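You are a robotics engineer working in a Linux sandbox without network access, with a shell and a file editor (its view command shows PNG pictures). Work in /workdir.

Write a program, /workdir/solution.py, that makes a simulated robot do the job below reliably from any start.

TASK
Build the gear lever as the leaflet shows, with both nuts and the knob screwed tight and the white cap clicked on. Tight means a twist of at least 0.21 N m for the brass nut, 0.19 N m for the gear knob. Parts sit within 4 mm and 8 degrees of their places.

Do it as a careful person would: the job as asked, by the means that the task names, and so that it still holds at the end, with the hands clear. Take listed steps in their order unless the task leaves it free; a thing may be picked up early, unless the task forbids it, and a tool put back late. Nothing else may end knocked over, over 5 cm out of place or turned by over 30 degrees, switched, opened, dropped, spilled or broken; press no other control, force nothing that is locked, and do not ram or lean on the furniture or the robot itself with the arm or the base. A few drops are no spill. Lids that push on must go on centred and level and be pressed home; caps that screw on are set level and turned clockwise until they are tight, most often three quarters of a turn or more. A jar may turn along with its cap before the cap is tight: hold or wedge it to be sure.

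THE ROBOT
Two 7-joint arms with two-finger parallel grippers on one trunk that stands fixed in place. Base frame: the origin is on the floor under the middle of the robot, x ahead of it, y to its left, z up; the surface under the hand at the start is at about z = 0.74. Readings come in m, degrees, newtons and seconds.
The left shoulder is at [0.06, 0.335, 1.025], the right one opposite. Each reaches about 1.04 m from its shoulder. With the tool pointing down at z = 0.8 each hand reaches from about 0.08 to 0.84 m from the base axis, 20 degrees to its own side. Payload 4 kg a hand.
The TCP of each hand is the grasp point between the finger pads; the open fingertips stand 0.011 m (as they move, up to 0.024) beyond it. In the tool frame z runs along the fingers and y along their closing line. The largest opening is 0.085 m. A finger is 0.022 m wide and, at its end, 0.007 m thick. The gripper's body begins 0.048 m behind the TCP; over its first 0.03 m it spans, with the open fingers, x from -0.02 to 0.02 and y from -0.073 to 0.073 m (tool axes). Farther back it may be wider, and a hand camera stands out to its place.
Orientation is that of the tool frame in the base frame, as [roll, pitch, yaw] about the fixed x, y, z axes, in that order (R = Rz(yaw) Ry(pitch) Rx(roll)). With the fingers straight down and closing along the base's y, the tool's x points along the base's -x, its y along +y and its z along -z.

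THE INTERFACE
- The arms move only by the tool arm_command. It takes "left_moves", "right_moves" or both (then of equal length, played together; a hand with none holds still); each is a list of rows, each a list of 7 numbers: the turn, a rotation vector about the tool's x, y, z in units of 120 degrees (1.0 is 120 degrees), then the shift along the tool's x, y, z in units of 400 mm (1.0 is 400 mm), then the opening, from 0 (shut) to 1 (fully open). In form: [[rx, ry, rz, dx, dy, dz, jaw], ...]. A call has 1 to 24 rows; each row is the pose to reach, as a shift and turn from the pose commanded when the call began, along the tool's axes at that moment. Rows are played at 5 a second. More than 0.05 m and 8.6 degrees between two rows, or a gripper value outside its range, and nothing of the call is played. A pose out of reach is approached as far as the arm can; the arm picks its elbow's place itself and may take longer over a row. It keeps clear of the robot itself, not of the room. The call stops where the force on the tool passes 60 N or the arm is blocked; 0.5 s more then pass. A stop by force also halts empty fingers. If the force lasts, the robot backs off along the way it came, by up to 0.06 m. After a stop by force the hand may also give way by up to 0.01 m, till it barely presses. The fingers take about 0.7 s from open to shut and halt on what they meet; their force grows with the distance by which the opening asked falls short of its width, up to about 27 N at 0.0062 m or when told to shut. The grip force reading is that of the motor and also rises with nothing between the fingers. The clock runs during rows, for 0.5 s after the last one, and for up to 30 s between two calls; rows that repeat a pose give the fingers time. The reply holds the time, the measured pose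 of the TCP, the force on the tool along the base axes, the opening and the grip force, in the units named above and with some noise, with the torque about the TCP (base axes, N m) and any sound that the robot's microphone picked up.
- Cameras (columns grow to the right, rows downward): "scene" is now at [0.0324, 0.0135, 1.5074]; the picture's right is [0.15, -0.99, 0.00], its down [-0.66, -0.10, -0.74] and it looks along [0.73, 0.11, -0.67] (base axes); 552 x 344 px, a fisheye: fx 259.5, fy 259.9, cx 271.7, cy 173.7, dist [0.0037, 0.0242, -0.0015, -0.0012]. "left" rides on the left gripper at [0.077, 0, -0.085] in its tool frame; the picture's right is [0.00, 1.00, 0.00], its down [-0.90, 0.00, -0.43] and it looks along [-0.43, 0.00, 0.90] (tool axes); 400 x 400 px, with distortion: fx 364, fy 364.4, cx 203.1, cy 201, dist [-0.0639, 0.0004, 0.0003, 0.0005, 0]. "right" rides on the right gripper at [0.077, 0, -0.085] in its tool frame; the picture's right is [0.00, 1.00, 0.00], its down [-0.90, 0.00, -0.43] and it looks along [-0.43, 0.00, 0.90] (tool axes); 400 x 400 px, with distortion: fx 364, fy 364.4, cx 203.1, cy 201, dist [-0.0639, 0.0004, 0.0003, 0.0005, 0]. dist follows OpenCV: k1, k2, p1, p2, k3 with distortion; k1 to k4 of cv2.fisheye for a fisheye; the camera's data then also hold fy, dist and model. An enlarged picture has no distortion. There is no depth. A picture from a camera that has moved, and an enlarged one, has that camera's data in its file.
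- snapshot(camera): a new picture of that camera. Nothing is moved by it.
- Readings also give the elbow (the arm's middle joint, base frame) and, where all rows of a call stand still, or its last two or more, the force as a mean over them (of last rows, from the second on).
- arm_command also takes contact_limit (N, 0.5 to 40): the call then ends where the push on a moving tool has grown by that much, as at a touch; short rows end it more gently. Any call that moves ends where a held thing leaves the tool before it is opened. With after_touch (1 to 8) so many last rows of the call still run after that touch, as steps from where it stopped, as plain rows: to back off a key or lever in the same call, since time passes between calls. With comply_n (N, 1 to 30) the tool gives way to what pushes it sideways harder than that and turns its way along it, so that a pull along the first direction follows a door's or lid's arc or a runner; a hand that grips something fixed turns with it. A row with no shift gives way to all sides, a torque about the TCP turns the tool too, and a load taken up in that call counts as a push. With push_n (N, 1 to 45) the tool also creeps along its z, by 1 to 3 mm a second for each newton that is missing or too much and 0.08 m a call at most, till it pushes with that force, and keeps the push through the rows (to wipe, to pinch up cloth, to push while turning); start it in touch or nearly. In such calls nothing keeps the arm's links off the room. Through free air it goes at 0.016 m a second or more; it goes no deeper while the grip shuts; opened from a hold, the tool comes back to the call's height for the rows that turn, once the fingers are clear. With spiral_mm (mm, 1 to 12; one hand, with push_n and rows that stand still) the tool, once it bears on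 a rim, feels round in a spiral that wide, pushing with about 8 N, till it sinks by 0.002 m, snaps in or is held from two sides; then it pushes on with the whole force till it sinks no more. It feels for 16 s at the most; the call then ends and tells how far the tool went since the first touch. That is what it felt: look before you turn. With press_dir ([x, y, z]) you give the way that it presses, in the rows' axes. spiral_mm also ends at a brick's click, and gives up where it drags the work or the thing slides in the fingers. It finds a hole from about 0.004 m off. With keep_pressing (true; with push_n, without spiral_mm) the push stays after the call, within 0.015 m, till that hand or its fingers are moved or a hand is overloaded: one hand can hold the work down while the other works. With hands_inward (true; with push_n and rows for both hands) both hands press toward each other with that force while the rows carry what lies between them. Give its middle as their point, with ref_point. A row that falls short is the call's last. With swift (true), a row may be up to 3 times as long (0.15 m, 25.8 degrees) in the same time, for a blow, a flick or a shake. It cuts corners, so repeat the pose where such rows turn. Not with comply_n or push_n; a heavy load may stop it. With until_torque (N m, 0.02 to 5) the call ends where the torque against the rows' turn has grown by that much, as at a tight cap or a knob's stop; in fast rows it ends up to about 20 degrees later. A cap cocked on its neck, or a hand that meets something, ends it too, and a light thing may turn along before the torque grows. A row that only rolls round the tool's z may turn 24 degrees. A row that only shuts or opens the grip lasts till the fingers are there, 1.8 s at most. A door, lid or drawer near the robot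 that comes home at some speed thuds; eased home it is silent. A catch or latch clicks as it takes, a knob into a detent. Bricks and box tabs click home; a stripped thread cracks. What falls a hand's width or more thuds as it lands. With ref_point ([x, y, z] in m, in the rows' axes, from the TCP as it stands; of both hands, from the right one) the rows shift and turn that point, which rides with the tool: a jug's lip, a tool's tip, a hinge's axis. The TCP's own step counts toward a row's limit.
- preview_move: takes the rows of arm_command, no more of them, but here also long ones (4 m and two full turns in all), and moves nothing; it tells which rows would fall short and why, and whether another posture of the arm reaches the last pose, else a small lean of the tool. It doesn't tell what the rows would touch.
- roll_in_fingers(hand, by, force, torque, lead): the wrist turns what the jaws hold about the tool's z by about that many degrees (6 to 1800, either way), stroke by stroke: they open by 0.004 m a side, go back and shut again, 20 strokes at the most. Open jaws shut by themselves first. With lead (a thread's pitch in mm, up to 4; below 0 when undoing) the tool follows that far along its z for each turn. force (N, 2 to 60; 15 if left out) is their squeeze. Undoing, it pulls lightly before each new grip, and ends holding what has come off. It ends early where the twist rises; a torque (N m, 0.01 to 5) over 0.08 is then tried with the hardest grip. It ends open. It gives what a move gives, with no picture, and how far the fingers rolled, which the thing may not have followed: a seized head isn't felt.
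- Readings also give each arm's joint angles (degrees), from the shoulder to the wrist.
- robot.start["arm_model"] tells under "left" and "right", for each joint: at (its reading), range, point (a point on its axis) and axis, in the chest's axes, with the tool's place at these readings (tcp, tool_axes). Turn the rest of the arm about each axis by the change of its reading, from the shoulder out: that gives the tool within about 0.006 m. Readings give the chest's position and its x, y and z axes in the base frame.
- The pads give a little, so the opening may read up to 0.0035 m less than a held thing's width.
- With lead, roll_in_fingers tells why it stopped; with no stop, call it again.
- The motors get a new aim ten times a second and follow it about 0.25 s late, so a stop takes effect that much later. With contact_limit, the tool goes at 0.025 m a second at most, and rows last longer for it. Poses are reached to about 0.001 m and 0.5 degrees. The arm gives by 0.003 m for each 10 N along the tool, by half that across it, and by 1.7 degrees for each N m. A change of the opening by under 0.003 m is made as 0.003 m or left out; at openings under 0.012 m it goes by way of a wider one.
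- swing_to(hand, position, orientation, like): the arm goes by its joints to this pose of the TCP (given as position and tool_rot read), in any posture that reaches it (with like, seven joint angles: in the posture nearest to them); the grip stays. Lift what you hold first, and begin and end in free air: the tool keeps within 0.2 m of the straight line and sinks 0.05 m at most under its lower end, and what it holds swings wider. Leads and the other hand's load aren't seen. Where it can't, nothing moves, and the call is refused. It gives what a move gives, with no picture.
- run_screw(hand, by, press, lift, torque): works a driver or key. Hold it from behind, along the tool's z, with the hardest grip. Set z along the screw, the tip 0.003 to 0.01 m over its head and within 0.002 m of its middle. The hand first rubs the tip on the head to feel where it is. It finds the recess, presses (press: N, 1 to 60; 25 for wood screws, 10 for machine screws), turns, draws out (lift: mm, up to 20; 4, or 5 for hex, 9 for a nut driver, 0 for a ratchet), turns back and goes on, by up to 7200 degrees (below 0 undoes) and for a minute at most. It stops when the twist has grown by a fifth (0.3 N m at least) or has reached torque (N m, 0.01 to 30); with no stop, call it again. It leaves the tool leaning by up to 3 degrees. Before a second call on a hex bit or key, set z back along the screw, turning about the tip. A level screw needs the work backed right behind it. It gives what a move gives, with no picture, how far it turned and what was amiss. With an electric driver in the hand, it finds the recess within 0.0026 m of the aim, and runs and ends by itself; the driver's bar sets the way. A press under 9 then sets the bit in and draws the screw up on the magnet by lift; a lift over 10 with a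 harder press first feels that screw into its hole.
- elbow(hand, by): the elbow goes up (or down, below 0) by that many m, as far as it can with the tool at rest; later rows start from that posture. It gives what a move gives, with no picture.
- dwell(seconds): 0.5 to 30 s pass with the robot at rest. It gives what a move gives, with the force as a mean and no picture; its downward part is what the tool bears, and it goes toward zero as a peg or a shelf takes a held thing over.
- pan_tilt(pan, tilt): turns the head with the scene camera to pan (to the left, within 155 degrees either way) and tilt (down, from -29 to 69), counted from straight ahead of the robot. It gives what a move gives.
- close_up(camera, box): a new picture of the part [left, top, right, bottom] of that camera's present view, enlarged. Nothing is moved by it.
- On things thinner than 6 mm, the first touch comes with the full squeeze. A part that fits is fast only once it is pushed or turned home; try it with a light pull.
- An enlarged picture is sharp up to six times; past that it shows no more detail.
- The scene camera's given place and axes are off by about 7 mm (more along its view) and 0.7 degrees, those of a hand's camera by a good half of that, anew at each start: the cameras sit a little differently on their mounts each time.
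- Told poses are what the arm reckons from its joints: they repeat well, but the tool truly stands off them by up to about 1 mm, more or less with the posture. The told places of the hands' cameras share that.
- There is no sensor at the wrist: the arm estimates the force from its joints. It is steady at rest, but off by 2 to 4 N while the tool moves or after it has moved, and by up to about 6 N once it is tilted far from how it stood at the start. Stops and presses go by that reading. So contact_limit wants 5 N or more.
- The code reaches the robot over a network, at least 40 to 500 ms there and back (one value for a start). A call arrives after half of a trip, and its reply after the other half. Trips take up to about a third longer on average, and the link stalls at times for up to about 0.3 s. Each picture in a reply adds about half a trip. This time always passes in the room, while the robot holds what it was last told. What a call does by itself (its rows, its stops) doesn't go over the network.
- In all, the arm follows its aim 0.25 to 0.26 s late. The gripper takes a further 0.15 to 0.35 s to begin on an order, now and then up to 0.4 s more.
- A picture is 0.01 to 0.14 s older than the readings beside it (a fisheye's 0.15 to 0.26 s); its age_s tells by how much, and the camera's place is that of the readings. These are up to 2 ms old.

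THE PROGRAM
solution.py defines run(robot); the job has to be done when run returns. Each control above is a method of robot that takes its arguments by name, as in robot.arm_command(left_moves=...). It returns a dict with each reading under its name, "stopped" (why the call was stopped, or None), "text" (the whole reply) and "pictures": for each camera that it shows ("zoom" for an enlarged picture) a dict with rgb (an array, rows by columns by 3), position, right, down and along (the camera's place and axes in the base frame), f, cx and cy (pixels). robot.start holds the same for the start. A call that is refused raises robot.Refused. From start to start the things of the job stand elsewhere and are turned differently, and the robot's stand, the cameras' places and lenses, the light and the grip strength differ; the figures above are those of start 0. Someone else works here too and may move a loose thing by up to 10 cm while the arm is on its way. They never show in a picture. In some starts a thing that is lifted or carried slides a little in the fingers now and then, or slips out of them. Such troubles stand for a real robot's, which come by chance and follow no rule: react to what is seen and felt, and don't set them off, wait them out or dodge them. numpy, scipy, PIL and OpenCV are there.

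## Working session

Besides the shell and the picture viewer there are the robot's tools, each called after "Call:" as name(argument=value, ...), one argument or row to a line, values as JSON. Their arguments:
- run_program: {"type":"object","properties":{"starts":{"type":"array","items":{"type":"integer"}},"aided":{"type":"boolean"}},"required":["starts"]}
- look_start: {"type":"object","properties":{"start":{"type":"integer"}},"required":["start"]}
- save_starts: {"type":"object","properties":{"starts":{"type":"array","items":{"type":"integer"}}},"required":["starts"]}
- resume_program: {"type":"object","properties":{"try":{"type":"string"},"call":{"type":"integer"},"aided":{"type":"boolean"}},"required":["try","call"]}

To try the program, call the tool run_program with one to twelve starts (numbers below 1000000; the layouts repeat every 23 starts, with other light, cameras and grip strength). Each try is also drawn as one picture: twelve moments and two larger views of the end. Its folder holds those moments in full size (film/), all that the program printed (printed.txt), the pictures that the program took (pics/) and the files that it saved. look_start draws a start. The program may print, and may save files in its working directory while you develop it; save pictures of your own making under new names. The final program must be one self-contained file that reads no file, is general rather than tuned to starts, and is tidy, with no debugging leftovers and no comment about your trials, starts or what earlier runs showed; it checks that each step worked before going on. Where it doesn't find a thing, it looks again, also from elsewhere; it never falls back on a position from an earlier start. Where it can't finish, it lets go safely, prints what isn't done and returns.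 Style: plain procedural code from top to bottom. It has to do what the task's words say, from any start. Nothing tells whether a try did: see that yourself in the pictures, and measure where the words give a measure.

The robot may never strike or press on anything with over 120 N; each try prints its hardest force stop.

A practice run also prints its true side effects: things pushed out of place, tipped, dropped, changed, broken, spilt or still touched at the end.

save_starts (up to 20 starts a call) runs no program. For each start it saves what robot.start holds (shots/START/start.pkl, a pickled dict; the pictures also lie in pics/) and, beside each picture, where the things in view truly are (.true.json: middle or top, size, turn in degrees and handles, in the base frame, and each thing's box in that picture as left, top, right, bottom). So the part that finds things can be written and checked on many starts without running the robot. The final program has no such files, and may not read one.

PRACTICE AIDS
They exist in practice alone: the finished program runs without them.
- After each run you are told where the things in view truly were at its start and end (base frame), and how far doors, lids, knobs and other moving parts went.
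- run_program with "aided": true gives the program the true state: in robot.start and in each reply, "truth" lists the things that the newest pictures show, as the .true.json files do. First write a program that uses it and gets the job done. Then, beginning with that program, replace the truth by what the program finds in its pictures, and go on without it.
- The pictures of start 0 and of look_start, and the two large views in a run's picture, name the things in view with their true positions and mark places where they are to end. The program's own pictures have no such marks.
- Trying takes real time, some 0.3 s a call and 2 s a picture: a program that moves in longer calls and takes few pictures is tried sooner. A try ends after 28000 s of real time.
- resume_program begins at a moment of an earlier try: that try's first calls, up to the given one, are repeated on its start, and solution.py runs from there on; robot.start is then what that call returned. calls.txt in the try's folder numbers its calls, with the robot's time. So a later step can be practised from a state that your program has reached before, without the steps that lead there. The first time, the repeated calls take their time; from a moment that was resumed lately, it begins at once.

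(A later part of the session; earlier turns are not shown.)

```bash
cd /workdir && cat src/e_room.py src/f_arm.py
```

```text
# ---------------------------------------------------------------- room for the gripper

MAP_CORNER = np.array([0.1, -1.0])
MAP_CELLS = (1050, 2000)
# The left arm: its shoulder, the lengths of upper arm, forearm and hand, and the joints' ranges. The right one mirrors it.
SHOULDER = np.array([0.06, 0.335, 1.025])
LINKS = (0.4207, 0.3143, 0.3095)
RANGES = np.array([175, 126, 175, 145, 175, 117, 175])


def gripper_points(opening):
    """Points on the gripper's skin in the tool frame, closest together on the fingers."""
    key = 'gripper', round(opening * 2000)
    if key not in S:
        points = []
        for i, (middle, half, spacing) in enumerate(zip(*gripper_boxes(opening), (4, 5, 7, 9, 10, 15, 12, 20, 30))):
            cube = np.stack(np.meshgrid(*[np.linspace(-1, 1, int(2000 * h / spacing) + 2) for h in half]), -1).reshape(-1, 3)
            skin = middle + half * cube[np.abs(cube).max(1) == 1]
            points += [skin, skin * [1, -1, 1]] if i < 4 else [skin]
        S[key] = np.concatenate(points).astype(np.float32)
    return S[key]


def hand_points(hand):
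    """Points on a gripper as it stands and on what it holds, in its tool frame."""
    points = gripper_points(max(S['opening'][hand], width(hand)))[::3]
    if hand in S['held']:
        name, grip = S['held'][hand]
        points = np.r_[points, carried(grip, skin_of(SHAPES[name])[::5])]
    return points


def map_cells(points):
    return tuple(np.clip((points[..., k] - MAP_CORNER[k]) * 1000, 0, MAP_CELLS[k] - 1).astype(np.int32) for k in (0, 1))


def right_wall():
    """The y of the wall beyond the shirts, which lie next to the right board; till that is found, it is taken to be near."""
    return min([pose[1, 3] for name, pose in S['fixtures'].items() if 'board' in name] + [-0.2]) - 0.46


def relief(without=None, hand=None):
    """A map, in cells of 1 mm, of how high the known things stand: all but one part, and with one hand."""
    things = [*S['fixtures'].items(), *(part for part in S['parts'] if part is not without)]
    points = [carried(pose, np.r_[solid['skin'], solid['edges'][:, 0]] + solid['at']) for name, pose in things for solid in SHAPES[name]]
    points = np.concatenate(points + [carried(tool(hand), hand_points(hand)) if hand else np.zeros((0, 3))])
    heights = np.full(MAP_CELLS, TABLE, np.float32)
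    np.maximum.at(heights, map_cells(points), points[:, 2].astype(np.float32))
    behind = S['fixtures']['leaflet'][0, 3] + 0.16 if 'leaflet' in S['fixtures'] else 0.95
    row, column = map_cells(np.array([behind, right_wall()]))
    heights[row:], heights[:, :column] = 2.0, 2.0
    return cv2.morphologyEx(heights, cv2.MORPH_CLOSE, np.ones((5, 5)))


def padded(heights, margin):
    """The map with everything wider by margin (mm) and a little higher; narrower if it is below zero."""
    brush = cv2.getStructuringElement(cv2.MORPH_ELLIPSE if margin < 6 else cv2.MORPH_RECT, (2 * abs(margin) + 1,) * 2)
    return (cv2.dilate if margin > 0 else cv2.erode)(heights, brush) + np.float32(margin / 1000 if margin > 6 else min(margin, 3) / 2000)


def intrusion(heights, poses, points):
    """For each tool pose: how far it would have to rise for these points to clear the map."""
    poses = np.asarray(poses, np.float32)
    world = points.astype(np.float32) @ poses[:, :3, :3].transpose(0, 2, 1) + poses[:, None, :3, 3]
    return (heights[map_cells(world)] - world[..., 2]).max(1)


def gap_to_gripper(opening, poses, points):
    """For each tool pose, given in another gripper's frame: how far these points stay from that gripper."""
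    poses = np.asarray(poses, np.float32)
    x, y, z = np.moveaxis(points @ poses[:, :3, :3].transpose(0, 2, 1) + poses[:, None, :3, 3], 2, 0)
    gap = np.full(len(poses), np.inf)
    for m, h in zip(*np.float32(gripper_boxes(opening))):
        outside = np.maximum(np.maximum(abs(x - m[0]) - h[0], abs(abs(y) - m[1]) - h[1]), abs(z - m[2]) - h[2])
        gap = np.minimum(gap, outside.min(1))
    return gap


def postures(hand, poses):
    """For each tool pose: how awkward it is for the arm (over 100: out of reach), and the arm's joint angles.

    The arm picks its elbow's place itself, so a pose has to suit it with the elbow in, up and out."""
    upper, fore, _ = LINKS
    mirror = np.array([1.0, SIDE[hand], 1.0])
    x, z, position = (np.asarray(poses)[:, None, :3, k] * mirror for k in (0, 2, 3))
    reach = position - LINKS[2] * z - SHOULDER
    span = np.linalg.norm(reach, axis=-1, keepdims=True)
    along = reach / span
    above = unit(UP - along * along[..., 2:])
    swivel = np.radians([[-10.0], [8.0], [30.0]])
    foot = np.clip((upper ** 2 - fore ** 2 + span ** 2) / (2 * span), -upper, upper)
    elbow = foot * along + np.sqrt(upper ** 2 - foot ** 2) * (np.cos(swivel) * above + np.sin(swivel) * np.cross(above, along))
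    ex, ey, ez = np.eye(3)
    angles = []
    for link in (unit(elbow), unit(reach - elbow), z + 0 * elbow):
        a = np.arctan2((link * ey).sum(-1), (link * ex).sum(-1))[..., None]
        b = np.arccos(np.clip((link * ez).sum(-1), -1, 1))[..., None]
        ex, ey = np.cos(a) * ex + np.sin(a) * ey, np.cos(a) * ey - np.sin(a) * ex
        ex, ez = np.cos(b) * ex - np.sin(b) * ez, link
        angles += [a, b]
    angles = np.degrees(np.concatenate(angles + [np.arctan2(-(x * ey).sum(-1), -(x * ex).sum(-1))[..., None]], -1))
    slack = ([150, 120, 150, 140, 140, 114, 162] - np.abs(angles[:, 1])).min(1)
    bend, span = angles[..., 5].min(1), span[:, 0, 0]
    to_wall = SIDE[hand] * (SHOULDER[1] + elbow[:, 2, 1]) - right_wall()
    to_trunk = np.linalg.norm((SHOULDER + reach)[:, 0, :2], axis=1)
    strain = np.array([1 - slack / 25, (35 - bend) / 12, (span - 0.68) / 0.023, (0.15 - to_wall) / 0.04, (0.4 - to_trunk) / 0.05])
    beyond = (slack < 0) | (bend < 16) | (span > 0.726) | (span < 0.3) | (to_wall < 0.08) | (to_trunk < 0.31)
    return (np.clip(strain, 0, 2) ** 2).sum(0) + 100 * beyond, angles[:, 1] * [-1, 1, 1, 1, 1, 1, 1]


def chain(angles):
    """For rows of joint angles of a left arm: the joints' axes, and a point on each of them, the TCP last."""
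    ex, ey, ez = np.eye(3)[:, None] + np.zeros((len(angles), 3))
    angles = np.radians(angles * [-1, 1, 1, 1, 1, 1, 1]).T[..., None]
    axes, points = [-ez], [SHOULDER + 0 * ez]
    for length, a, b in zip(LINKS, angles[0::2], angles[1::2]):
        ex, ey = np.cos(a) * ex + np.sin(a) * ey, np.cos(a) * ey - np.sin(a) * ex
        ex, ez = np.cos(b) * ex - np.sin(b) * ez, np.cos(b) * ez + np.sin(b) * ex
        axes += [ey, ez]
        points += [points[-1], points[-1] + length * ez]
    return np.stack(axes, 1), np.stack(points, 1)


def tool_poses(hand, angles):
    """The tool's pose for rows of joint angles."""
    axes, points = (v * [1, SIDE[hand], 1] for v in chain(angles))
    z, hinge, roll = axes[:, 6], SIDE[hand] * axes[:, 5], SIDE[hand] * np.radians(angles[:, 6:])
    y = np.sin(roll) * np.cross(hinge, z) - np.cos(roll) * hinge
    poses = np.tile(np.eye(4), (len(angles), 1, 1))
    poses[:, :3] = np.stack([np.cross(y, z), y, z, points[:, 6]], 2)
    return poses


def elbow_sag(points):
    """For the joints' points of chain: by how many degrees the elbow has rolled from the top of its circle, and how far (m) it is below that."""
    along = unit(points[:, 4] - SHOULDER)
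    spoke = points[:, 2] - SHOULDER
    spoke = spoke - along * (spoke * along).sum(1, keepdims=True)
    top = unit(UP - along * along[:, 2:]) * np.linalg.norm(spoke, axis=1, keepdims=True)
    return np.degrees(np.arccos(np.clip((unit(spoke) * unit(top)).sum(1), -1, 1))), (top - spoke)[:, 2]


def joint_strain(hand, ways):
    """How awkward each list of tool poses is for the arm, which follows it with the least motion of its joints."""
    rows = max(map(len, ways))
    poses = np.array([[tool(hand)] + way + way[-1:] * (rows - len(way)) for way in ways])
    turns = poses[:, 1:, :3, :3] @ poses[:, :-1, :3, :3].transpose(0, 1, 3, 2)
    moves = np.c_[np.diff(poses[..., :3, 3], axis=1), Rotation.from_matrix(turns.reshape(-1, 3, 3)).as_rotvec().reshape(len(ways), rows, 3)]
    moves *= [1, SIDE[hand], 1, SIDE[hand], 1, SIDE[hand]]
    angles, strain = np.tile(joints(hand), (len(ways), 1)), np.zeros(len(ways))
    for i in range(rows):
        change = 0.0
        for _ in range(2):
            axes, points = chain(angles + change / 2)
            J = np.c_[np.cross(axes, points[:, -1:] - points), axes]
            change = np.degrees(J @ np.linalg.solve(J.transpose(0, 2, 1) @ J + 1e-5 * np.eye(6), moves[:, i, :, None]))[..., 0]
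        angles = angles + change
        trouble = [1 - (RANGES - np.abs(angles)).min(1) / 8, (22 - np.abs(angles[:, 5])) / 8, (12 - angles[:, 3]) / 4, (elbow_sag(points)[0] - 35) / 12,
                   (right_wall() + 0.14 - SIDE[hand] * points[:, 2, 1]) / 0.02, (0.33 - np.hypot(*points[:, 4, :2].T)) / 0.03,
                   np.abs(change).max(1) / 12 - 1]
        strain += (np.clip(trouble, 0, 5) ** 2).sum(0) * (i < np.array([len(way) + 3 for way in ways]))
    return strain


# ---------------------------------------------------------------- moving the arms

def call(control, **arguments):
    """Uses a control of the robot and keeps its readings."""
    try:
        reply = getattr(S['robot'], control)(**arguments)
    except S['robot'].Refused as refusal:
        raise RuntimeError(f'{control} was refused: {refusal}') from None
    if 'left_position' in reply:
        S['now'] = reply
    return reply


def tool(hand):
    T = shift(np.array(S['now'][hand + '_position']))
    T[:3, :3] = Rotation.from_euler('xyz', S['now'][hand + '_tool_rot'], degrees=True).as_matrix()
    return T


def width(hand):
    return S['now'][hand + '_width']


def joints(hand):
    return np.array(S['now'][hand + '_joint angles'])


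def row(hand, step=np.eye(4), opening=None):
    """One row of arm_command; the jaws keep their last order unless a new opening is given."""
    if opening is not None:
        S['opening'][hand] = float(np.clip(opening, 0, FULL_OPENING))
    return [*(turn_vector(step) / 120).tolist(), *(step[:3, 3] / 0.4).tolist(), S['opening'][hand] / FULL_OPENING]


def command(hand, rows, **options):
    """Plays rows for one hand; gives why they were stopped, if they were."""
    return call('arm_command', **{hand + '_moves': rows}, **options)['stopped']


def jaws(hand, opening):
    command(hand, [row(hand, opening=opening)])


def play(hand, poses, **options):
    """Leads the TCP through poses in as many calls as it takes; gives why it was stopped, if it was."""
    start = tool(hand)
    while poses:
        steps = [inverse(start) @ pose for pose in poses[:24]]
        count = next((i for i, step in enumerate(steps) if np.linalg.norm(turn_vector(step)) > 150), len(steps))
        stopped = command(hand, [row(hand, step) for step in steps[:count]], **options)
        if stopped:
            return stopped
        start, poses = poses[count - 1], poses[count:]
    return None


def roll_between(start, end):
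    return heading(inverse(turn(swing(start[:3, 2], end[:3, 2])) @ start) @ end)


def between(start, end, roll, share):
    """A pose part of the way along a straight line; the tool's z swings the short way while the tool rolls about it."""
    attitude = turn(swing(start[:3, 2], end[:3, 2]), share) @ start @ turn('z', roll * share)
    return placed(attitude, (start + share * (end - start))[:3, 3])


def line(start, end, step=0.04, roll=None):
    roll = roll_between(start, end) if roll is None else roll
    bend = np.linalg.norm(swing(start[:3, 2], end[:3, 2]))
    count = int(np.ceil(max(np.linalg.norm((end - start)[:3, 3]) / step, np.hypot(bend, roll) / 7.8, 1)))
    return [between(start, end, roll, (i + 1) / count) for i in range(count)]


def arrive(hand, poses):
    """Plays poses through free air and makes sure that the hand got to the last."""
    for _ in range(2):
        stopped = play(hand, poses + poses[-1:])
        if stopped:
            raise RuntimeError(f'the {hand} hand was stopped: {stopped}')
        miss = inverse(poses[-1]) @ tool(hand)
        off = max(np.linalg.norm(miss[:3, 3]) / 0.008, np.linalg.norm(turn_vector(miss)) / 4)
        if off < 1:
            return
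        if off > 5:
            break
        poses = line(tool(hand), poses[-1], 0.02)
    raise RuntimeError(f'the {hand} hand fell short of its aim')


def glide(hand, goal, step=0.03):
    arrive(hand, line(tool(hand), goal, step))


def settle(hand, goal):
    """Glides to a pose and takes out what the arm lags behind it."""
    glide(hand, goal, 0.02)
    for _ in range(3):
        if np.linalg.norm((tool(hand) - goal)[:3, 3]) < 0.0003:
            break
        play(hand, [goal] * 2)


def feel(hand, goal, force=10):
    """Goes slowly toward a pose till the push has grown by force; gives how far it stayed short."""
    stopped = play(hand, line(tool(hand), goal, 0.005), contact_limit=force)
    return np.linalg.norm((tool(hand) - goal)[:3, 3]) if stopped else 0.0


def within_reach(hand, pose):
    """The pose, drawn in level toward the shoulder if the arm is too short for it."""
    reach = pose[:3, 3] - LINKS[2] * pose[:3, 2] - SHOULDER * [1, SIDE[hand], 1]
    excess = np.hypot(*reach[:2]) - np.sqrt(max(0.715 ** 2 - reach[2] ** 2, 0.1))
    return shift(-max(excess, 0) * unit(reach * [1, 1, 0])) @ pose


def by_joints(hand, stations):
    """Tool poses from one station to the next, along which the arm's joints go evenly from posture to posture."""
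    here, *angles = postures(hand, [tool(hand)] + stations)[1]
    angles[0] = joints(hand) + (angles[0] - here + 180) % 360 - 180
    poses = stations[:1]
    for first, last, station in zip(angles, angles[1:], stations[1:]):
        poses += [*tool_poses(hand, np.linspace(first, last, 2 + int(np.abs(last - first).max() / 25)))[1:-1], station]
    return [pose for a, b in zip(poses, poses[1:]) for pose in line(a, b)]


def home(hand):
    return shift(0.5, 0.25 * SIDE[hand], 1.04) @ tool_down(0)


def ways_to(hand, goal):
    """Some ways to a goal, as lists of poses: up, then straight or by the joints or by way of home, and down."""
    start, ways = tool(hand), []
    for least in (0.0, *(max(start[2, 3], goal[2, 3]) + np.array([0, 0.04, 0.08, 0.13, 0.2]))):
        first, last = (within_reach(hand, shift(0, 0, least - pose[2, 3]) @ pose) if least > pose[2, 3] else pose for pose in (start, goal))
        across = line(first, last), by_joints(hand, [first, last]), by_joints(hand, [first, home(hand), last])
        ways += [line(start, first)[first is start:] + middle + line(last, goal)[last is goal:] for middle in across]
    return ways


def route(hand, goal):
    """The way to a goal that is shortest and easiest for the arm while it keeps clear of everything known, after its trouble."""
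    ways, points, heights = ways_to(hand, goal), hand_points(hand), relief(hand=OTHER[hand])
    near, far = padded(heights, 4), padded(heights, 18)
    best = np.inf, 0.0, None
    for trouble, poses in sorted(zip(joint_strain(hand, ways), ways), key=lambda way: way[0] + len(way[1])):
        if trouble + len(poses) < best[0]:
            dense = np.r_[poses, (np.array([tool(hand)] + poses[:-1]) + poses) / 2]
            dense = dense[np.abs(dense - tool(hand))[:, :2].max((1, 2)) > 0.002]
            trouble += 200 * (intrusion(near, dense, points) > 0).sum()
            best = min(best, (trouble + len(poses) + 6 * (intrusion(far, dense, points) > 0).sum(), trouble, poses), key=lambda way: way[0])
    return best[1:]


def raise_elbow(hand):
    """Brings the elbow back up where it has rolled aside."""
    for _ in range(2):
        (degrees,), (below,) = elbow_sag(chain(joints(hand)[None])[1])
        if degrees > 22:
            call('elbow', hand=hand, by=min(0.35, float(below * (1 - (9 / degrees) ** 2))))


def untangle(hand):
    """If the arm has come into an odd posture, takes it home; where it is still odd there, it swings to a plain one."""
    for swinging in (False, True):
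        plain = postures(hand, [tool(hand), home(hand)])[1]
        if np.abs((joints(hand) - plain[0] + 180) % 360 - 180).max() < 70:
            return
        if not swinging:
            play(hand, route(hand, home(hand))[1])
        elif tool(hand)[2, 3] > 0.95:
            with suppress(RuntimeError):
                call('swing_to', hand=hand, position=home(hand)[:3, 3].tolist(), orientation=[180.0, 0.0, 0.0], like=plain[1].tolist())


def reach_for(hand, goal, tolerated=np.inf):
    raise_elbow(hand)
    untangle(hand)
    trouble, poses = route(hand, goal)
    if trouble > tolerated:
        raise RuntimeError(f'the {hand} hand has no good way')
    arrive(hand, poses)
    raise_elbow(hand)


def park(hand):
    """Takes a hand out to its own side, where the other one cannot meet it."""
    goal = shift(0.42, 0.03 + 0.43 * SIDE[hand], 1.02) @ tool_down(20 * SIDE[hand])
    if np.linalg.norm((tool(hand) - goal)[:3, 3]) > 0.02:
        reach_for(hand, goal)


def travel(hand, goal, tolerated=np.inf):
    """Takes a hand to a pose, with the other one out of the way unless that holds something."""
    if OTHER[hand] not in S['held']:
        park(OTHER[hand])
    reach_for(hand, goal, tolerated)
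```

```bash
cd /workdir && cat src/g_look.py src/h_grip.py
```

```text
# ---------------------------------------------------------------- looking

def zoom(hand, box):
    """A view of a part of a hand camera's field."""
    picture = call('close_up', camera=hand, box=[int(edge) for edge in box])['pictures']['zoom']
    return {'hand': hand, 'rgb': picture['rgb'], 'f': picture['f'], 'centre': np.array([picture['cx'], picture['cy']]),
            'told': told_camera(picture), 'grippers': [(tool(side), width(side)) for side in SIDE]}


def look(hand, target, size):
    """An enlarged view, about size wide, of a point that the hand's camera faces."""
    x, y, z = carried(inverse(camera({'hand': hand, 'told': tool(hand) @ LENS})), target)
    half = np.clip(182 * size / z, 34, 200)
    u, v = np.clip(200 + 364 * np.array([x, y]) / z * (1 - 0.064 * (x * x + y * y) / z ** 2), half, 400 - half)
    return zoom(hand, [u - half, v - half, u + half, v + half]) | {'distance': z}


def overview(hand):
    """The whole field of a hand's camera at twice its sharpness, joined from four enlarged views."""
    quarters = [zoom(hand, [u, v, u + 210, v + 210]) for v in (0, 190) for u in (0, 190)]
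    joined, filled = np.zeros((756, 756, 3), np.float32), np.zeros((756, 756), bool)
    for quarter in quarters:
        scale = quarters[0]['f'] / quarter['f']
        warp = np.c_[scale * np.eye(2), 378 - scale * quarter['centre']]
        new = cv2.warpAffine(quarter['rgb'], warp, (756, 756), borderMode=cv2.BORDER_REPLICATE).astype(np.float32)
        own = cv2.warpAffine(np.ones(quarter['rgb'].shape[:2], np.uint8), warp, (756, 756), flags=cv2.INTER_NEAREST) > 0
        if (own & filled).any():
            new *= joined[own & filled].mean() / new[own & filled].mean()
        joined[own | ~filled] = new[own | ~filled]
        filled |= own
    return quarters[0] | {'rgb': np.clip(joined, 0, 255).astype(np.uint8), 'centre': np.array([378.0, 378.0]), 'distance': 0.45}


def survey(hand, nearer=0.0):
    """Overviews of a hand's side of the table."""
    views = []
    for x, y in ((0.68, 0.42), (0.59, 0.3), (0.68, 0.17), (0.59, 0.04)):
        attitude = tool_down(0, 25.5)
        station = np.array([x - nearer, y * SIDE[hand], TABLE + 0.45])
        travel(hand, placed(attitude, station - attitude[:3, :3] @ LENS[:3, 3]))
        views.append(overview(hand))
    return views


def sight_from(azimuth, slant):
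    return (turn('z', azimuth) @ turn('y', slant))[:3, 2]


def toward_shoulder(hand, point):
    return np.degrees(np.arctan2(SHOULDER[1] * SIDE[hand] - point[1], SHOULDER[0] - point[0]))


def open_first(sights, points, without=None):
    """The sights, with those last along which known things hide some of these points."""
    heights = relief(without)
    rays = points[:, None] + np.array(sights)[:, None, None] * np.arange(0.008, 0.2, 0.002)[:, None]
    hidden = ((heights[map_cells(rays)] > rays[..., 2]).sum(2) > 3).mean(1)
    return [sights[i] for i in np.argsort(np.maximum(hidden, 0.15), kind='stable')]


def look_round(hand, target, size, sights, many):
    """Views of a point along the first few sights that are within the hand's reach; these are used up."""
    views, clear = [], padded(relief(hand=OTHER[hand]), 22)
    ranges = np.repeat(max(0.26 if S['held'] else 0.2, 1.4 * size) + np.array([0, 0.05, 0.12]), 12)
    while sights and len(views) < many:
        sight = sights.pop(0)
        poses = [shift(target + sight * distance) @ turn(swing(UP, -sight)) @ turn('z', 30 * i) @ inverse(LENS) for i, distance in enumerate(ranges)]
        cost, angles = postures(hand, poses)
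        cost += 15 * ranges + np.abs(angles - joints(hand)).max(1) / 100 + ((angles[:, [4, 6]] / [100, 160]) ** 2).sum(1)
        cost += 100 * (intrusion(clear, poses, hand_points(hand)) > 0)
        if cost.min() < 11:
            with suppress(RuntimeError):
                travel(hand, poses[cost.argmin()], 20)
                views.append(look(hand, target, size))
    return views


def calibrate(hand):
    """Measures how a hand's camera sits on its mount, from views of the housing with the wrist turned."""
    pose, views = S['fixtures']['housing'], []
    target = pose[:3, 3] + UP * 0.05
    for roll, tilt, distance in ((0, 35, 0.22), (-100, 20, 0.27), (100, 20, 0.27), (0, 50, 0.4)):
        attitude = tool_down(toward_shoulder(hand, target) + 180, tilt) @ turn('z', roll * SIDE[hand])
        travel(hand, within_reach(hand, placed(attitude, target - carried(attitude @ LENS, UP * distance))))
        views.append(look(hand, target, 0.2))
    for reach in (10.0, 3.0):
        pose, score = fit(SHAPES['housing'], pose, views, (10, 10, 0.02, 0.01, 0.01, 5), reach, mount=hand)
    if score < 0.3:
        S['mount'][hand] = np.zeros(6)
        del S['fixtures']['housing']
        raise RuntimeError('the housing is not where it seemed to be')
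    S['fixtures']['housing'] = pose


def nearer_hand(point):
    return 'left' if point[1] > 0 else 'right'


def sharpened(name, guess, views):
    """The pose close to a guess at which a part's contours best meet edges."""
    middle = centre(name, guess)
    attitudes = [turn(way, 1.5 if name in KEYED else 7) @ shift(-middle) @ guess for way in np.mgrid[-1:2, -1:2, -1:2].reshape(3, -1).T]
    return (guesses(name, attitudes, middle + 0.0013 * np.mgrid[-3:4, -3:4, -3:4].reshape(3, -1).T, views, 0.0008, 1) + [guess])[0]


def refind(part, views):
    """The best score and pose of a loose part that lies near its last known place, in any attitude."""
    name, (x, y, _) = part[0], centre(*part)
    reach = 0.048 if name == 'lever' else 0.018
    poses = candidates(name, free_spots((x - reach, y - reach), (x + reach, y + reach)), views, 6) + [part[1]]
    offers = [judged(name, pose, views) for pose in poses]
    for _ in range(3):
        offers = sorted(offers + [judged(name, sharpened(name, pose, views), views, 1.0) for pose in poses], key=lambda offer: -offer[0])
        poses = [pose for _, pose in offers[:3]]
    return offers[0][0], tidied(name, offers[0][1])


def close_look(part):
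    """The score and pose of a loose part from close by; one that shows poorly is looked at from more sides."""
    name, target = part[0], centre(*part)
    hand, size = nearer_hand(target), 0.19 if name in KEYED else 0.09
    sights = [sight_from(toward_shoulder(hand, target) + side, slant) for side, slant in
              ((-65, 38), (0, 12), (65, 38), (0, 42), (-30, 30), (30, 30), (-120, 22), (120, 22), (-90, 20), (90, 20), (0, 25))]
    sights = open_first(sights, np.maximum(carried(part[1], flesh(name)), [0, -9, target[2]]), part)
    S['opening'][hand] = FULL_OPENING
    views = look_round(hand, target, size, sights, 3)
    score, pose = refind(part, views)
    if 0.15 < score < 0.48:
        score, pose = refind((name, pose), views + look_round(hand, centre(name, pose), size, sights, 3))
    return score, pose


def tidied(name, pose):
    """A part's pose with its y level if it is round, and flat on the table, a board or its rails if it nearly is."""
    if name in TWO_WAY and pose[2, 2] < 0:
        pose = flipped(name, pose)
    if name != 'plate':
        pose = placed(turn('z', np.degrees(np.arctan2(pose[1, 2], pose[0, 2]))) @ turn('y', lean(pose[:3, 2])), pose[:3, 3])
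    floor = min(TABLE + np.array([0, 0.01, 0.018]), key=lambda z: abs(z - pose[2, 3]))
    if lean(pose[:3, 2]) < 3.5 and abs(floor - pose[2, 3]) < 0.003:
        pose = placed(turn('z', heading(pose)), np.r_[centre(name, pose)[:2], floor])
    return pose


# ---------------------------------------------------------------- choosing grips

# A step of the leaflet, in m: the part and its place along the housing; the height of its foot when it is seated, when
# it is just put on and when it is clear of its guide; and how far it may be left to slide down by itself.
Step = namedtuple('Step', 'name x seated put_on clear slide')
STEPS = [Step(name, *np.array(sizes) / 1000) for name, *sizes in (
    ('cream seat', 0, 38, 38, 46, 0), ('lever', 0, 16, 16, 60, 0), ('blue seat', 0, 55, 55, 173, 55), ('cushion', 0, 72, 72, 173, 55),
    ('spacer', -54, 45, 45, 109, 20), ('spacer', 54, 45, 45, 109, 20), ('plate', 0, 82, 82, 173, 13),
    ('nut', -54, 88, 95.3, 109, 0), ('nut', 54, 88, 95.3, 109, 0), ('boot', 0, 88, 88, 173, 20), ('collar', 0, 120, 120, 173, 20),
    ('spring', 0, 136, 136, 173, 15), ('knob', 0, 155, 164, 173, 0), ('cap', 0, 189, 189, 200, 0))]
# The widest band of each part, where it is gripped: from and to which height it runs, and its width.
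BANDS = {name: np.array(sizes) / 1000 for name, *sizes in (
    ('cream seat', 1, 16, 40), ('lever', 58, 138, 11.6), ('blue seat', 1, 16, 40), ('cushion', 1, 8, 38), ('spacer', 1, 36, 16),
    ('plate', 6, 17, 30), ('nut', 4.7, 14.3, 28), ('boot', 1, 9, 48), ('collar', 12.6, 15.4, 34), ('spring', 0, 18, 17),
    ('knob', 20, 26, 43), ('cap', 0, 9.7, 30))}
# Degrees that a part is turned as it is put in: till the tang meets its slot, or to start the thread.
SWEEPS = {'lever': 180, 'nut': 30, 'knob': 45}
# For the parts that are screwed on: the opening asked of the fingers, and the twist (N m) that counts as tight.
SQUEEZE = {'nut': 0.0, 'knob': 0.0385}
TIGHT = {'nut': 0.23, 'knob': 0.28}
# Degrees that both threads run.
THREAD = 6 * 360
TURNS = np.array([turn('z', -15 * i) for i in range(24)])
# What it costs to set a part down and grip it anew, and to pass it to the other hand.
SET_DOWN, HAND_OVER = 13.0, 26.0


def slant_of(grip):
    """Degrees between a part's axis and the gripper's; a grip is the tool's pose in the part's frame."""
    return lean(-grip[:3, 2])


def grips(name, aside=0.0):
    """Grips that pinch a part's band this far off the pads' middle, each after its cost: that of scant contact, or of a long part's pull."""
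    if ('grips', name, aside) not in S:
        low, high, across = BANDS[name]
        tip, band, found = fingertip(across), UP * np.linspace(low, high, 60)[:, None], []
        for height in np.linspace(low, high, 2 + max(1, round((high - low) / 0.014)))[1:-1]:
            for slant in (-7.5, 7.5, *range(-165, 181, 15)):
                for bite in (-0.002, 0.0, 0.002, 0.004, 0.006, 0.009):
                    grip = shift(0, 0, height) @ tool_down(0, slant) @ shift(aside, 0, bite - tip)
                    x, _, z = carried(inverse(grip), band).T
                    contact = [((abs(x) < 0.011 - slip) & (z < tip - slip) & (z > tip - 0.0375)).mean() * (high - low) for slip in (0.001, 0.003)]
                    gap = gap_to_gripper(across + 0.01, [inverse(grip)], skin_of(SHAPES[name][-1 if name == 'plate' else 0:]))[0]
                    if contact[0] > 0.0015 and gap > 0.003:
                        pull = abs(height - 0.065) / 0.015 * (abs(slant) > 30) + 0.08 / contact[0] if name == 'lever' else 0.0
                        found.append((sum(0.008 / (length + 0.002) for length in contact) + pull, grip))
        S['grips', name, aside] = found
    return S['grips', name, aside]


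def open_points(name, clearance):
    """Points on the gripper opened round a part, but as far ahead as its fingers reach when they are shut on it."""
    across = BANDS[name][2]
    return gripper_points(across + 2 * clearance) + UP * (fingertip(across) - fingertip(across + 2 * clearance))


def place_of(step, foot):
    return S['fixtures']['housing'] @ shift(step.x, 0, foot)


def lookout(pose):
    """A pose from which the camera sees past what the hand holds onto the spot under the given pose."""
    return shift(UP * 0.02 - 0.035 * unit(pose[:3, 0] * [1, 1, 0])) @ pose


def turn_costs(hand, step, foot, grip, sweep, rooms):
    """For each of TURNS of a grip round a part's place: the cost of working there and on clockwise by sweep.

    rooms: a map that the gripper has to clear and a wider one that it had better clear."""
    poses = place_of(step, foot) @ TURNS @ grip
    raised = shift(0, 0, step.clear - foot) @ poses
    near, far = (intrusion(room, poses, open_points(step.name, 0.005)) for room in rooms)
    cost = np.maximum(postures(hand, poses)[0], postures(hand, raised)[0]) + 100 * (near > step.slide) + 30 * np.maximum(near, 0)
    cost += 2 * (far > max(near.min() + 0.012, step.slide)) + slant_of(grip) / (3.0 if sweep else 4.0)
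    sight = np.minimum(postures(hand, [lookout(pose) for pose in raised])[0], 4)
    return np.max([np.roll(cost, -i) for i in range(sweep // 15 + 1)], 0) + sight


def detour(name, grip):
    """The cost of getting on with a grip that doesn't serve to put the part in."""
    if name != 'lever' and slant_of(grip) < 53 and carried(grip, open_points(name, 0.005))[:, 2].min() > -0.002:
        return SET_DOWN + slant_of(grip) / 30
    return HAND_OVER + 100 * (slant_of(grip) < 70)


def onward_costs(hand, step, rooms, aside=0.0):
    """All grips round a part, and for each the cost of getting the part to its place with this hand."""
    costs = []
    for cost, grip in grips(step.name, aside):
        direct = np.full(len(TURNS), np.inf)
        if slant_of(grip) < 35:
            direct = turn_costs(hand, step, step.put_on, grip, SWEEPS.get(step.name, 0), rooms)
            direct = np.minimum(direct, np.roll(direct, len(TURNS) // 2) if step.name == 'plate' else direct.min())
        costs.append(cost + np.minimum(direct, detour(step.name, grip)))
    return np.concatenate([TURNS @ grip for _, grip in grips(step.name, aside)]), np.concatenate(costs)


def choose_pick(part, step, aside):
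    """The best way to pick up a loose part: its cost, the hand, the part's pose, the grip and the fingers' clearance."""
    name, pose = part
    others, heights = relief(part), relief()
    rooms = padded(others, 3), padded(others, 8)
    offers = {hand: onward_costs(hand, step, rooms, aside) for hand in SIDE}
    every_grip = offers['left'][0]
    best = 100.0, None, None, None, None
    for pose in (pose, flipped(name, pose))[:1 + (name in TWO_WAY)]:
        poses = pose @ every_grip
        tilt = lean(-poses[:, :3, 2])
        usable = np.flatnonzero((tilt < 80) & (np.abs(poses[:, 2, 1]) < 0.55))
        poses = poses[usable]
        costs = np.array([offers[hand][1][usable] + np.maximum(*(postures(hand, shift(0, 0, z) @ poses)[0] for z in (0, 0.06)))
                          for hand in SIDE]) + (tilt[usable] / 35) ** 2 + 6 * np.abs(poses[:, 2, 1]) + 800 * abs(aside)
        costs += [tried_before(hand, poses) for hand in SIDE]
        for clearance, margin, penalty in ((0.009, 5, 0), (0.007, 3, 1), (0.005, 2, 3), (0.004, 1, 6), (0.003, 0, 14), (0.003, -2, 30), (0.002, -4, 50)):
            room, order = padded(heights, margin), np.argsort(costs.min(0))
            for batch in np.array_split(order, len(order) // 100 + 1):
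                batch = batch[costs[:, batch].min(0) + penalty < best[0]]
                clear = batch[intrusion(room, poses[batch], open_points(name, clearance)) < 0] if len(batch) else batch
                if len(clear):
                    i = clear[0]
                    best = costs[:, i].min() + penalty, list(SIDE)[costs[:, i].argmin()], pose, every_grip[usable[i]], clearance
    return best


def tried_before(hand, poses):
    """A cost for tool poses that are like those at which this hand failed to grip."""
    cost = np.zeros(len(poses))
    for side, pose in S['failed']:
        alike = (np.abs(poses[:, :3, 1] @ pose[:3, 1]) > 0.9) & (np.linalg.norm(poses[:, :3, 3] - pose[:3, 3], axis=1) < 0.015)
        cost += 6 * alike * (side == hand)
    return cost


# ---------------------------------------------------------------- picking up and passing on

def holds(hand, name):
    """Whether the fingers stand as far apart as this part's band keeps them; the boot gives way."""
    return -0.004 - 0.007 * (name == 'boot') < width(hand) - BANDS[name][2] < 0.003


def rise(hand, by):
    glide(hand, shift(0, 0, by) @ tool(hand), 0.02)


def part_views(hand, name, pose):
    """Sharp views of a part in front of a hand."""
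    focus = carried(pose, UP * 0.04) if name == 'lever' else centre(name, pose)
    return [look(hand, focus, 0.075)] + [look(hand, centre(name, pose), 0.19) for _ in range(name in KEYED)]


def pinched(name, grip):
    """The point of a part's axis that lies between the pads."""
    low, high, across = BANDS[name]
    return UP * np.clip(carried(grip, UP * (fingertip(across) - 0.006))[2], low, high)


def body(name):
    """A part's solids as they are matched with pictures: without the lever's tang, whose spin is not known."""
    return SHAPES[name][:1 if name == 'lever' else None]


def measure_grip(hand):
    """Makes sure that a hand still holds its part, and measures how that sits in the fingers; gives how well it shows.

    The farther it would have slid, the better it has to show there. The boot is too squashed to tell."""
    name, held = S['held'][hand]
    if not holds(hand, name):
        raise RuntimeError(f'the {name} slipped out of the fingers')
    guess, pivot = tool(hand) @ held, pinched(name, inverse(held))
    views = part_views(hand, name, guess)
    pose, score = fit(body(name), guess, views, (2, 1, 0.1, 0.3, 0.3, 2), 1.5, tool(hand), pivot)
    slides = [(0, 0, 0), (0, 0, 0.004)] + [(tilt, x, z) for tilt in (0, -8, 8, -20, 20, -40, 40) for x in (0, -0.005, 0.005) for z in (0, 0.008)]
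    best = score + 0.02
    for i, (tilt, x, z) in enumerate(slides * (name != 'boot')):
        if i < 2 or score < 0.5:
            slid = shift(tool(hand)[:3, :3] @ [x, 0, z]) @ guess @ shift(pivot) @ turn(held[1, :3], tilt) @ shift(-pivot)
            slid, shown = fit(body(name), slid, views, (5, 1, 5, 2, 15, 5), 5.0 if i == 1 else 2.0, tool(hand), pivot)
            doubt = 14 * np.linalg.norm(carried(slid - guess, pivot)) + np.linalg.norm(swing(guess[:3, 2], slid[:3, 2])) / 250
            if shown - doubt > best:
                pose, score, best = slid, shown, shown - doubt
    S['held'][hand] = name, inverse(tool(hand)) @ pose
    return 1.0 if name == 'boot' else score


def take(hand, name, pose, grip, clearance, way):
    """Looks at a part, comes at it along a way and shuts the fingers on it; backs off where that fails."""
    across = BANDS[name][2]
    back = max(0.05, 0.035 + ((carried(pose, skin_of(SHAPES[name])) - carried(pose, pinched(name, grip))) @ -way).max() * (slant_of(grip) < 35))
    S['opening'][hand] = across + 2 * clearance
    travel(hand, within_reach(hand, shift(-back * way) @ pose @ grip))
    pose, score = fit(body(name), pose, part_views(hand, name, pose), (4, 4, 0.1, 1, 1, 2), 3.0, pivot=pinched(name, grip))
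    if score < 0.32 - 0.05 * S['troubles']:
        raise RuntimeError(f'the {name} is no longer where it was')
    goal = pose @ grip
    settle(hand, shift((0.02 - back) * way) @ goal)
    short = feel(hand, goal)
    if short < 0.004:
        if short:
            glide(hand, shift(-0.001 * way) @ tool(hand))
        jaws(hand, 0.0)
    if short >= 0.004 or not holds(hand, name):
        S['failed'].append((hand, goal))
        jaws(hand, across + 2 * clearance)
        glide(hand, shift(-back * way) @ goal, 0.02)
        raise RuntimeError(f'the fingers missed the {name}')
    S['held'][hand] = name, inverse(tool(hand)) @ pose


def pick_up(part, step):
    """Picks up a loose part, off the pads' middle if it is hemmed in. If there is no room at all, its neighbours are in doubt."""
    offers = [choose_pick(part, step, 0.0)]
    if offers[0][0] > 25 and part[0] != 'lever':
        offers += [choose_pick(part, step, aside) for aside in (-0.006, 0.006)]
    _, hand, pose, grip, clearance = min(offers, key=lambda offer: offer[0])
    if hand is None:
        S['parts'] = [other for other in S['parts'] if other is part or np.linalg.norm(centre(*other) - centre(*part)) > 0.06]
        raise RuntimeError(f'there is no room to grip the {part[0]}')
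    closing = (pose @ grip)[:3, 1]
    take(hand, part[0], pose, grip, clearance, unit(closing * closing[2] - UP))
    S['parts'] = [other for other in S['parts'] if other is not part]
    rise(hand, 0.045)


def let_go(hand, clearance=0.005):
    name, held = S['held'].pop(hand)
    jaws(hand, BANDS[name][2] + 2 * clearance)
    return name, tool(hand) @ held


def set_down(hand, attitude=np.eye(4)):
    """Stands a held part on the free table in front of the boards, where either hand can reach it."""
    name, held = S['held'][hand]
    attitude = placed(attitude, np.zeros(3)) @ shift(-middle_of(name))
    skin = carried(attitude, skin_of(SHAPES[name]))
    spots = grid((0.36, -0.12), (0.47, 0.13), 0.04, TABLE - skin[:, 2].min())
    poses = np.concatenate([shift(spot) @ TURNS[::2] @ attitude @ inverse(held) for spot in spots])
    points, heights = hand_points(hand), relief()
    lowest = intrusion(heights, poses, open_points(name, 0.005)) + 0.001
    cost, angles = postures(hand, poses)
    cost += postures(hand, shift(0, 0, 0.07) @ poses)[0] + np.abs(angles - joints(hand)).max(1) / 100 + 300 * np.maximum(lowest, 0)
    cost += np.repeat(10 * np.linalg.norm(spots[:, :2] - [0.42, 0], axis=1) + 50 * (padded(heights, 60)[map_cells(spots)] > TABLE + 0.061), 12)
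    cost += 100 * np.maximum(0, intrusion(padded(heights, 15), poses, points) - 0.02)
    goal = shift(0, 0, max(-0.001, lowest[cost.argmin()])) @ poses[cost.argmin()]
    travel(hand, shift(0, 0, 0.025) @ goal)
    feel(hand, goal, 8)
    S['parts'].insert(0, let_go(hand))
    rise(hand, 0.06)


def choose_meeting(giver, step):
    """How to pass a part on: the giver's tool pose, and the taker's grip."""
    taker, (name, held), heights = OTHER[giver], S['held'][giver], relief()
    offers, costs = onward_costs(taker, step, (padded(heights, 3), padded(heights, 8)))
    order = np.argsort(costs)[:(costs < 100).sum()]
    options = []
    for batch in np.array_split(order, len(order) // 48 + 1):
        gaps = np.minimum(*(gap_to_gripper(BANDS[name][2] + 0.01, held @ offers[batch], open_points(name, c)[::2]) for c in (0, 0.007)))
        gaps = np.maximum(gaps, np.minimum(0.003, gap_to_gripper(BANDS[name][2], held @ offers[batch], open_points(name, 0)[::2])))
        options += [(costs[i] + 0.02 / gap, offers[i]) for i, gap in zip(batch, gaps) if gap > 0.002]
        if len(options) > 60:
            break
    attitudes = np.concatenate([turn('z', azimuth) @ turn('y', tilt) @ TURNS for tilt in (0, 30, 60, 90) for azimuth in range(0, 360, 45 if tilt else 360)])
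    stands = shift(0.44, 0.0, 0.96) @ attitudes @ shift(-pinched(name, inverse(held)))
    room, away = padded(heights, 20), shift(0, 0, -0.12)
    given = stands @ inverse(held)
    strain = postures(giver, given)[0] + postures(giver, given @ away)[0] + lean(stands[:, :3, 2]) / (10 if name == 'lever' else 60)
    strain += 12 * np.maximum(given[:, 2, 2] + 0.2, 0)
    stands, given, strain = (v[np.argsort(strain)[:150]] for v in (stands, given, strain))
    strain += 100 * (intrusion(room, given, hand_points(giver)) > 0)
    best = (100.0,)
    for cost, grip in options:
        taken = stands @ grip
        total = cost + strain + postures(taker, taken)[0] + postures(taker, taken @ away)[0] + 100 * (taken[:, 2, 2] > 0.01)
        total += np.maximum(0, 10 * SIDE[taker] * taken[:, 1, 2]) + np.maximum(0, 10 * SIDE[giver] * given[:, 1, 2])
        if total.min() < best[0]:
            best = total.min(), given[total.argmin()], grip
    if len(best) == 1:
        raise RuntimeError(f'there is no way to pass the {name} on')
    return best[1:]


def hand_over(giver, step):
    taker = OTHER[giver]
    given, grip = choose_meeting(giver, step)
    travel(giver, given)
    measure_grip(giver)
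    name, held = S['held'][giver]
    pose = tool(giver) @ held
    take(taker, name, pose, grip, 0.007, (pose @ grip)[:3, 2])
    let_go(giver)
    glide(giver, tool(giver) @ shift(0, 0, -0.12), 0.02)
```

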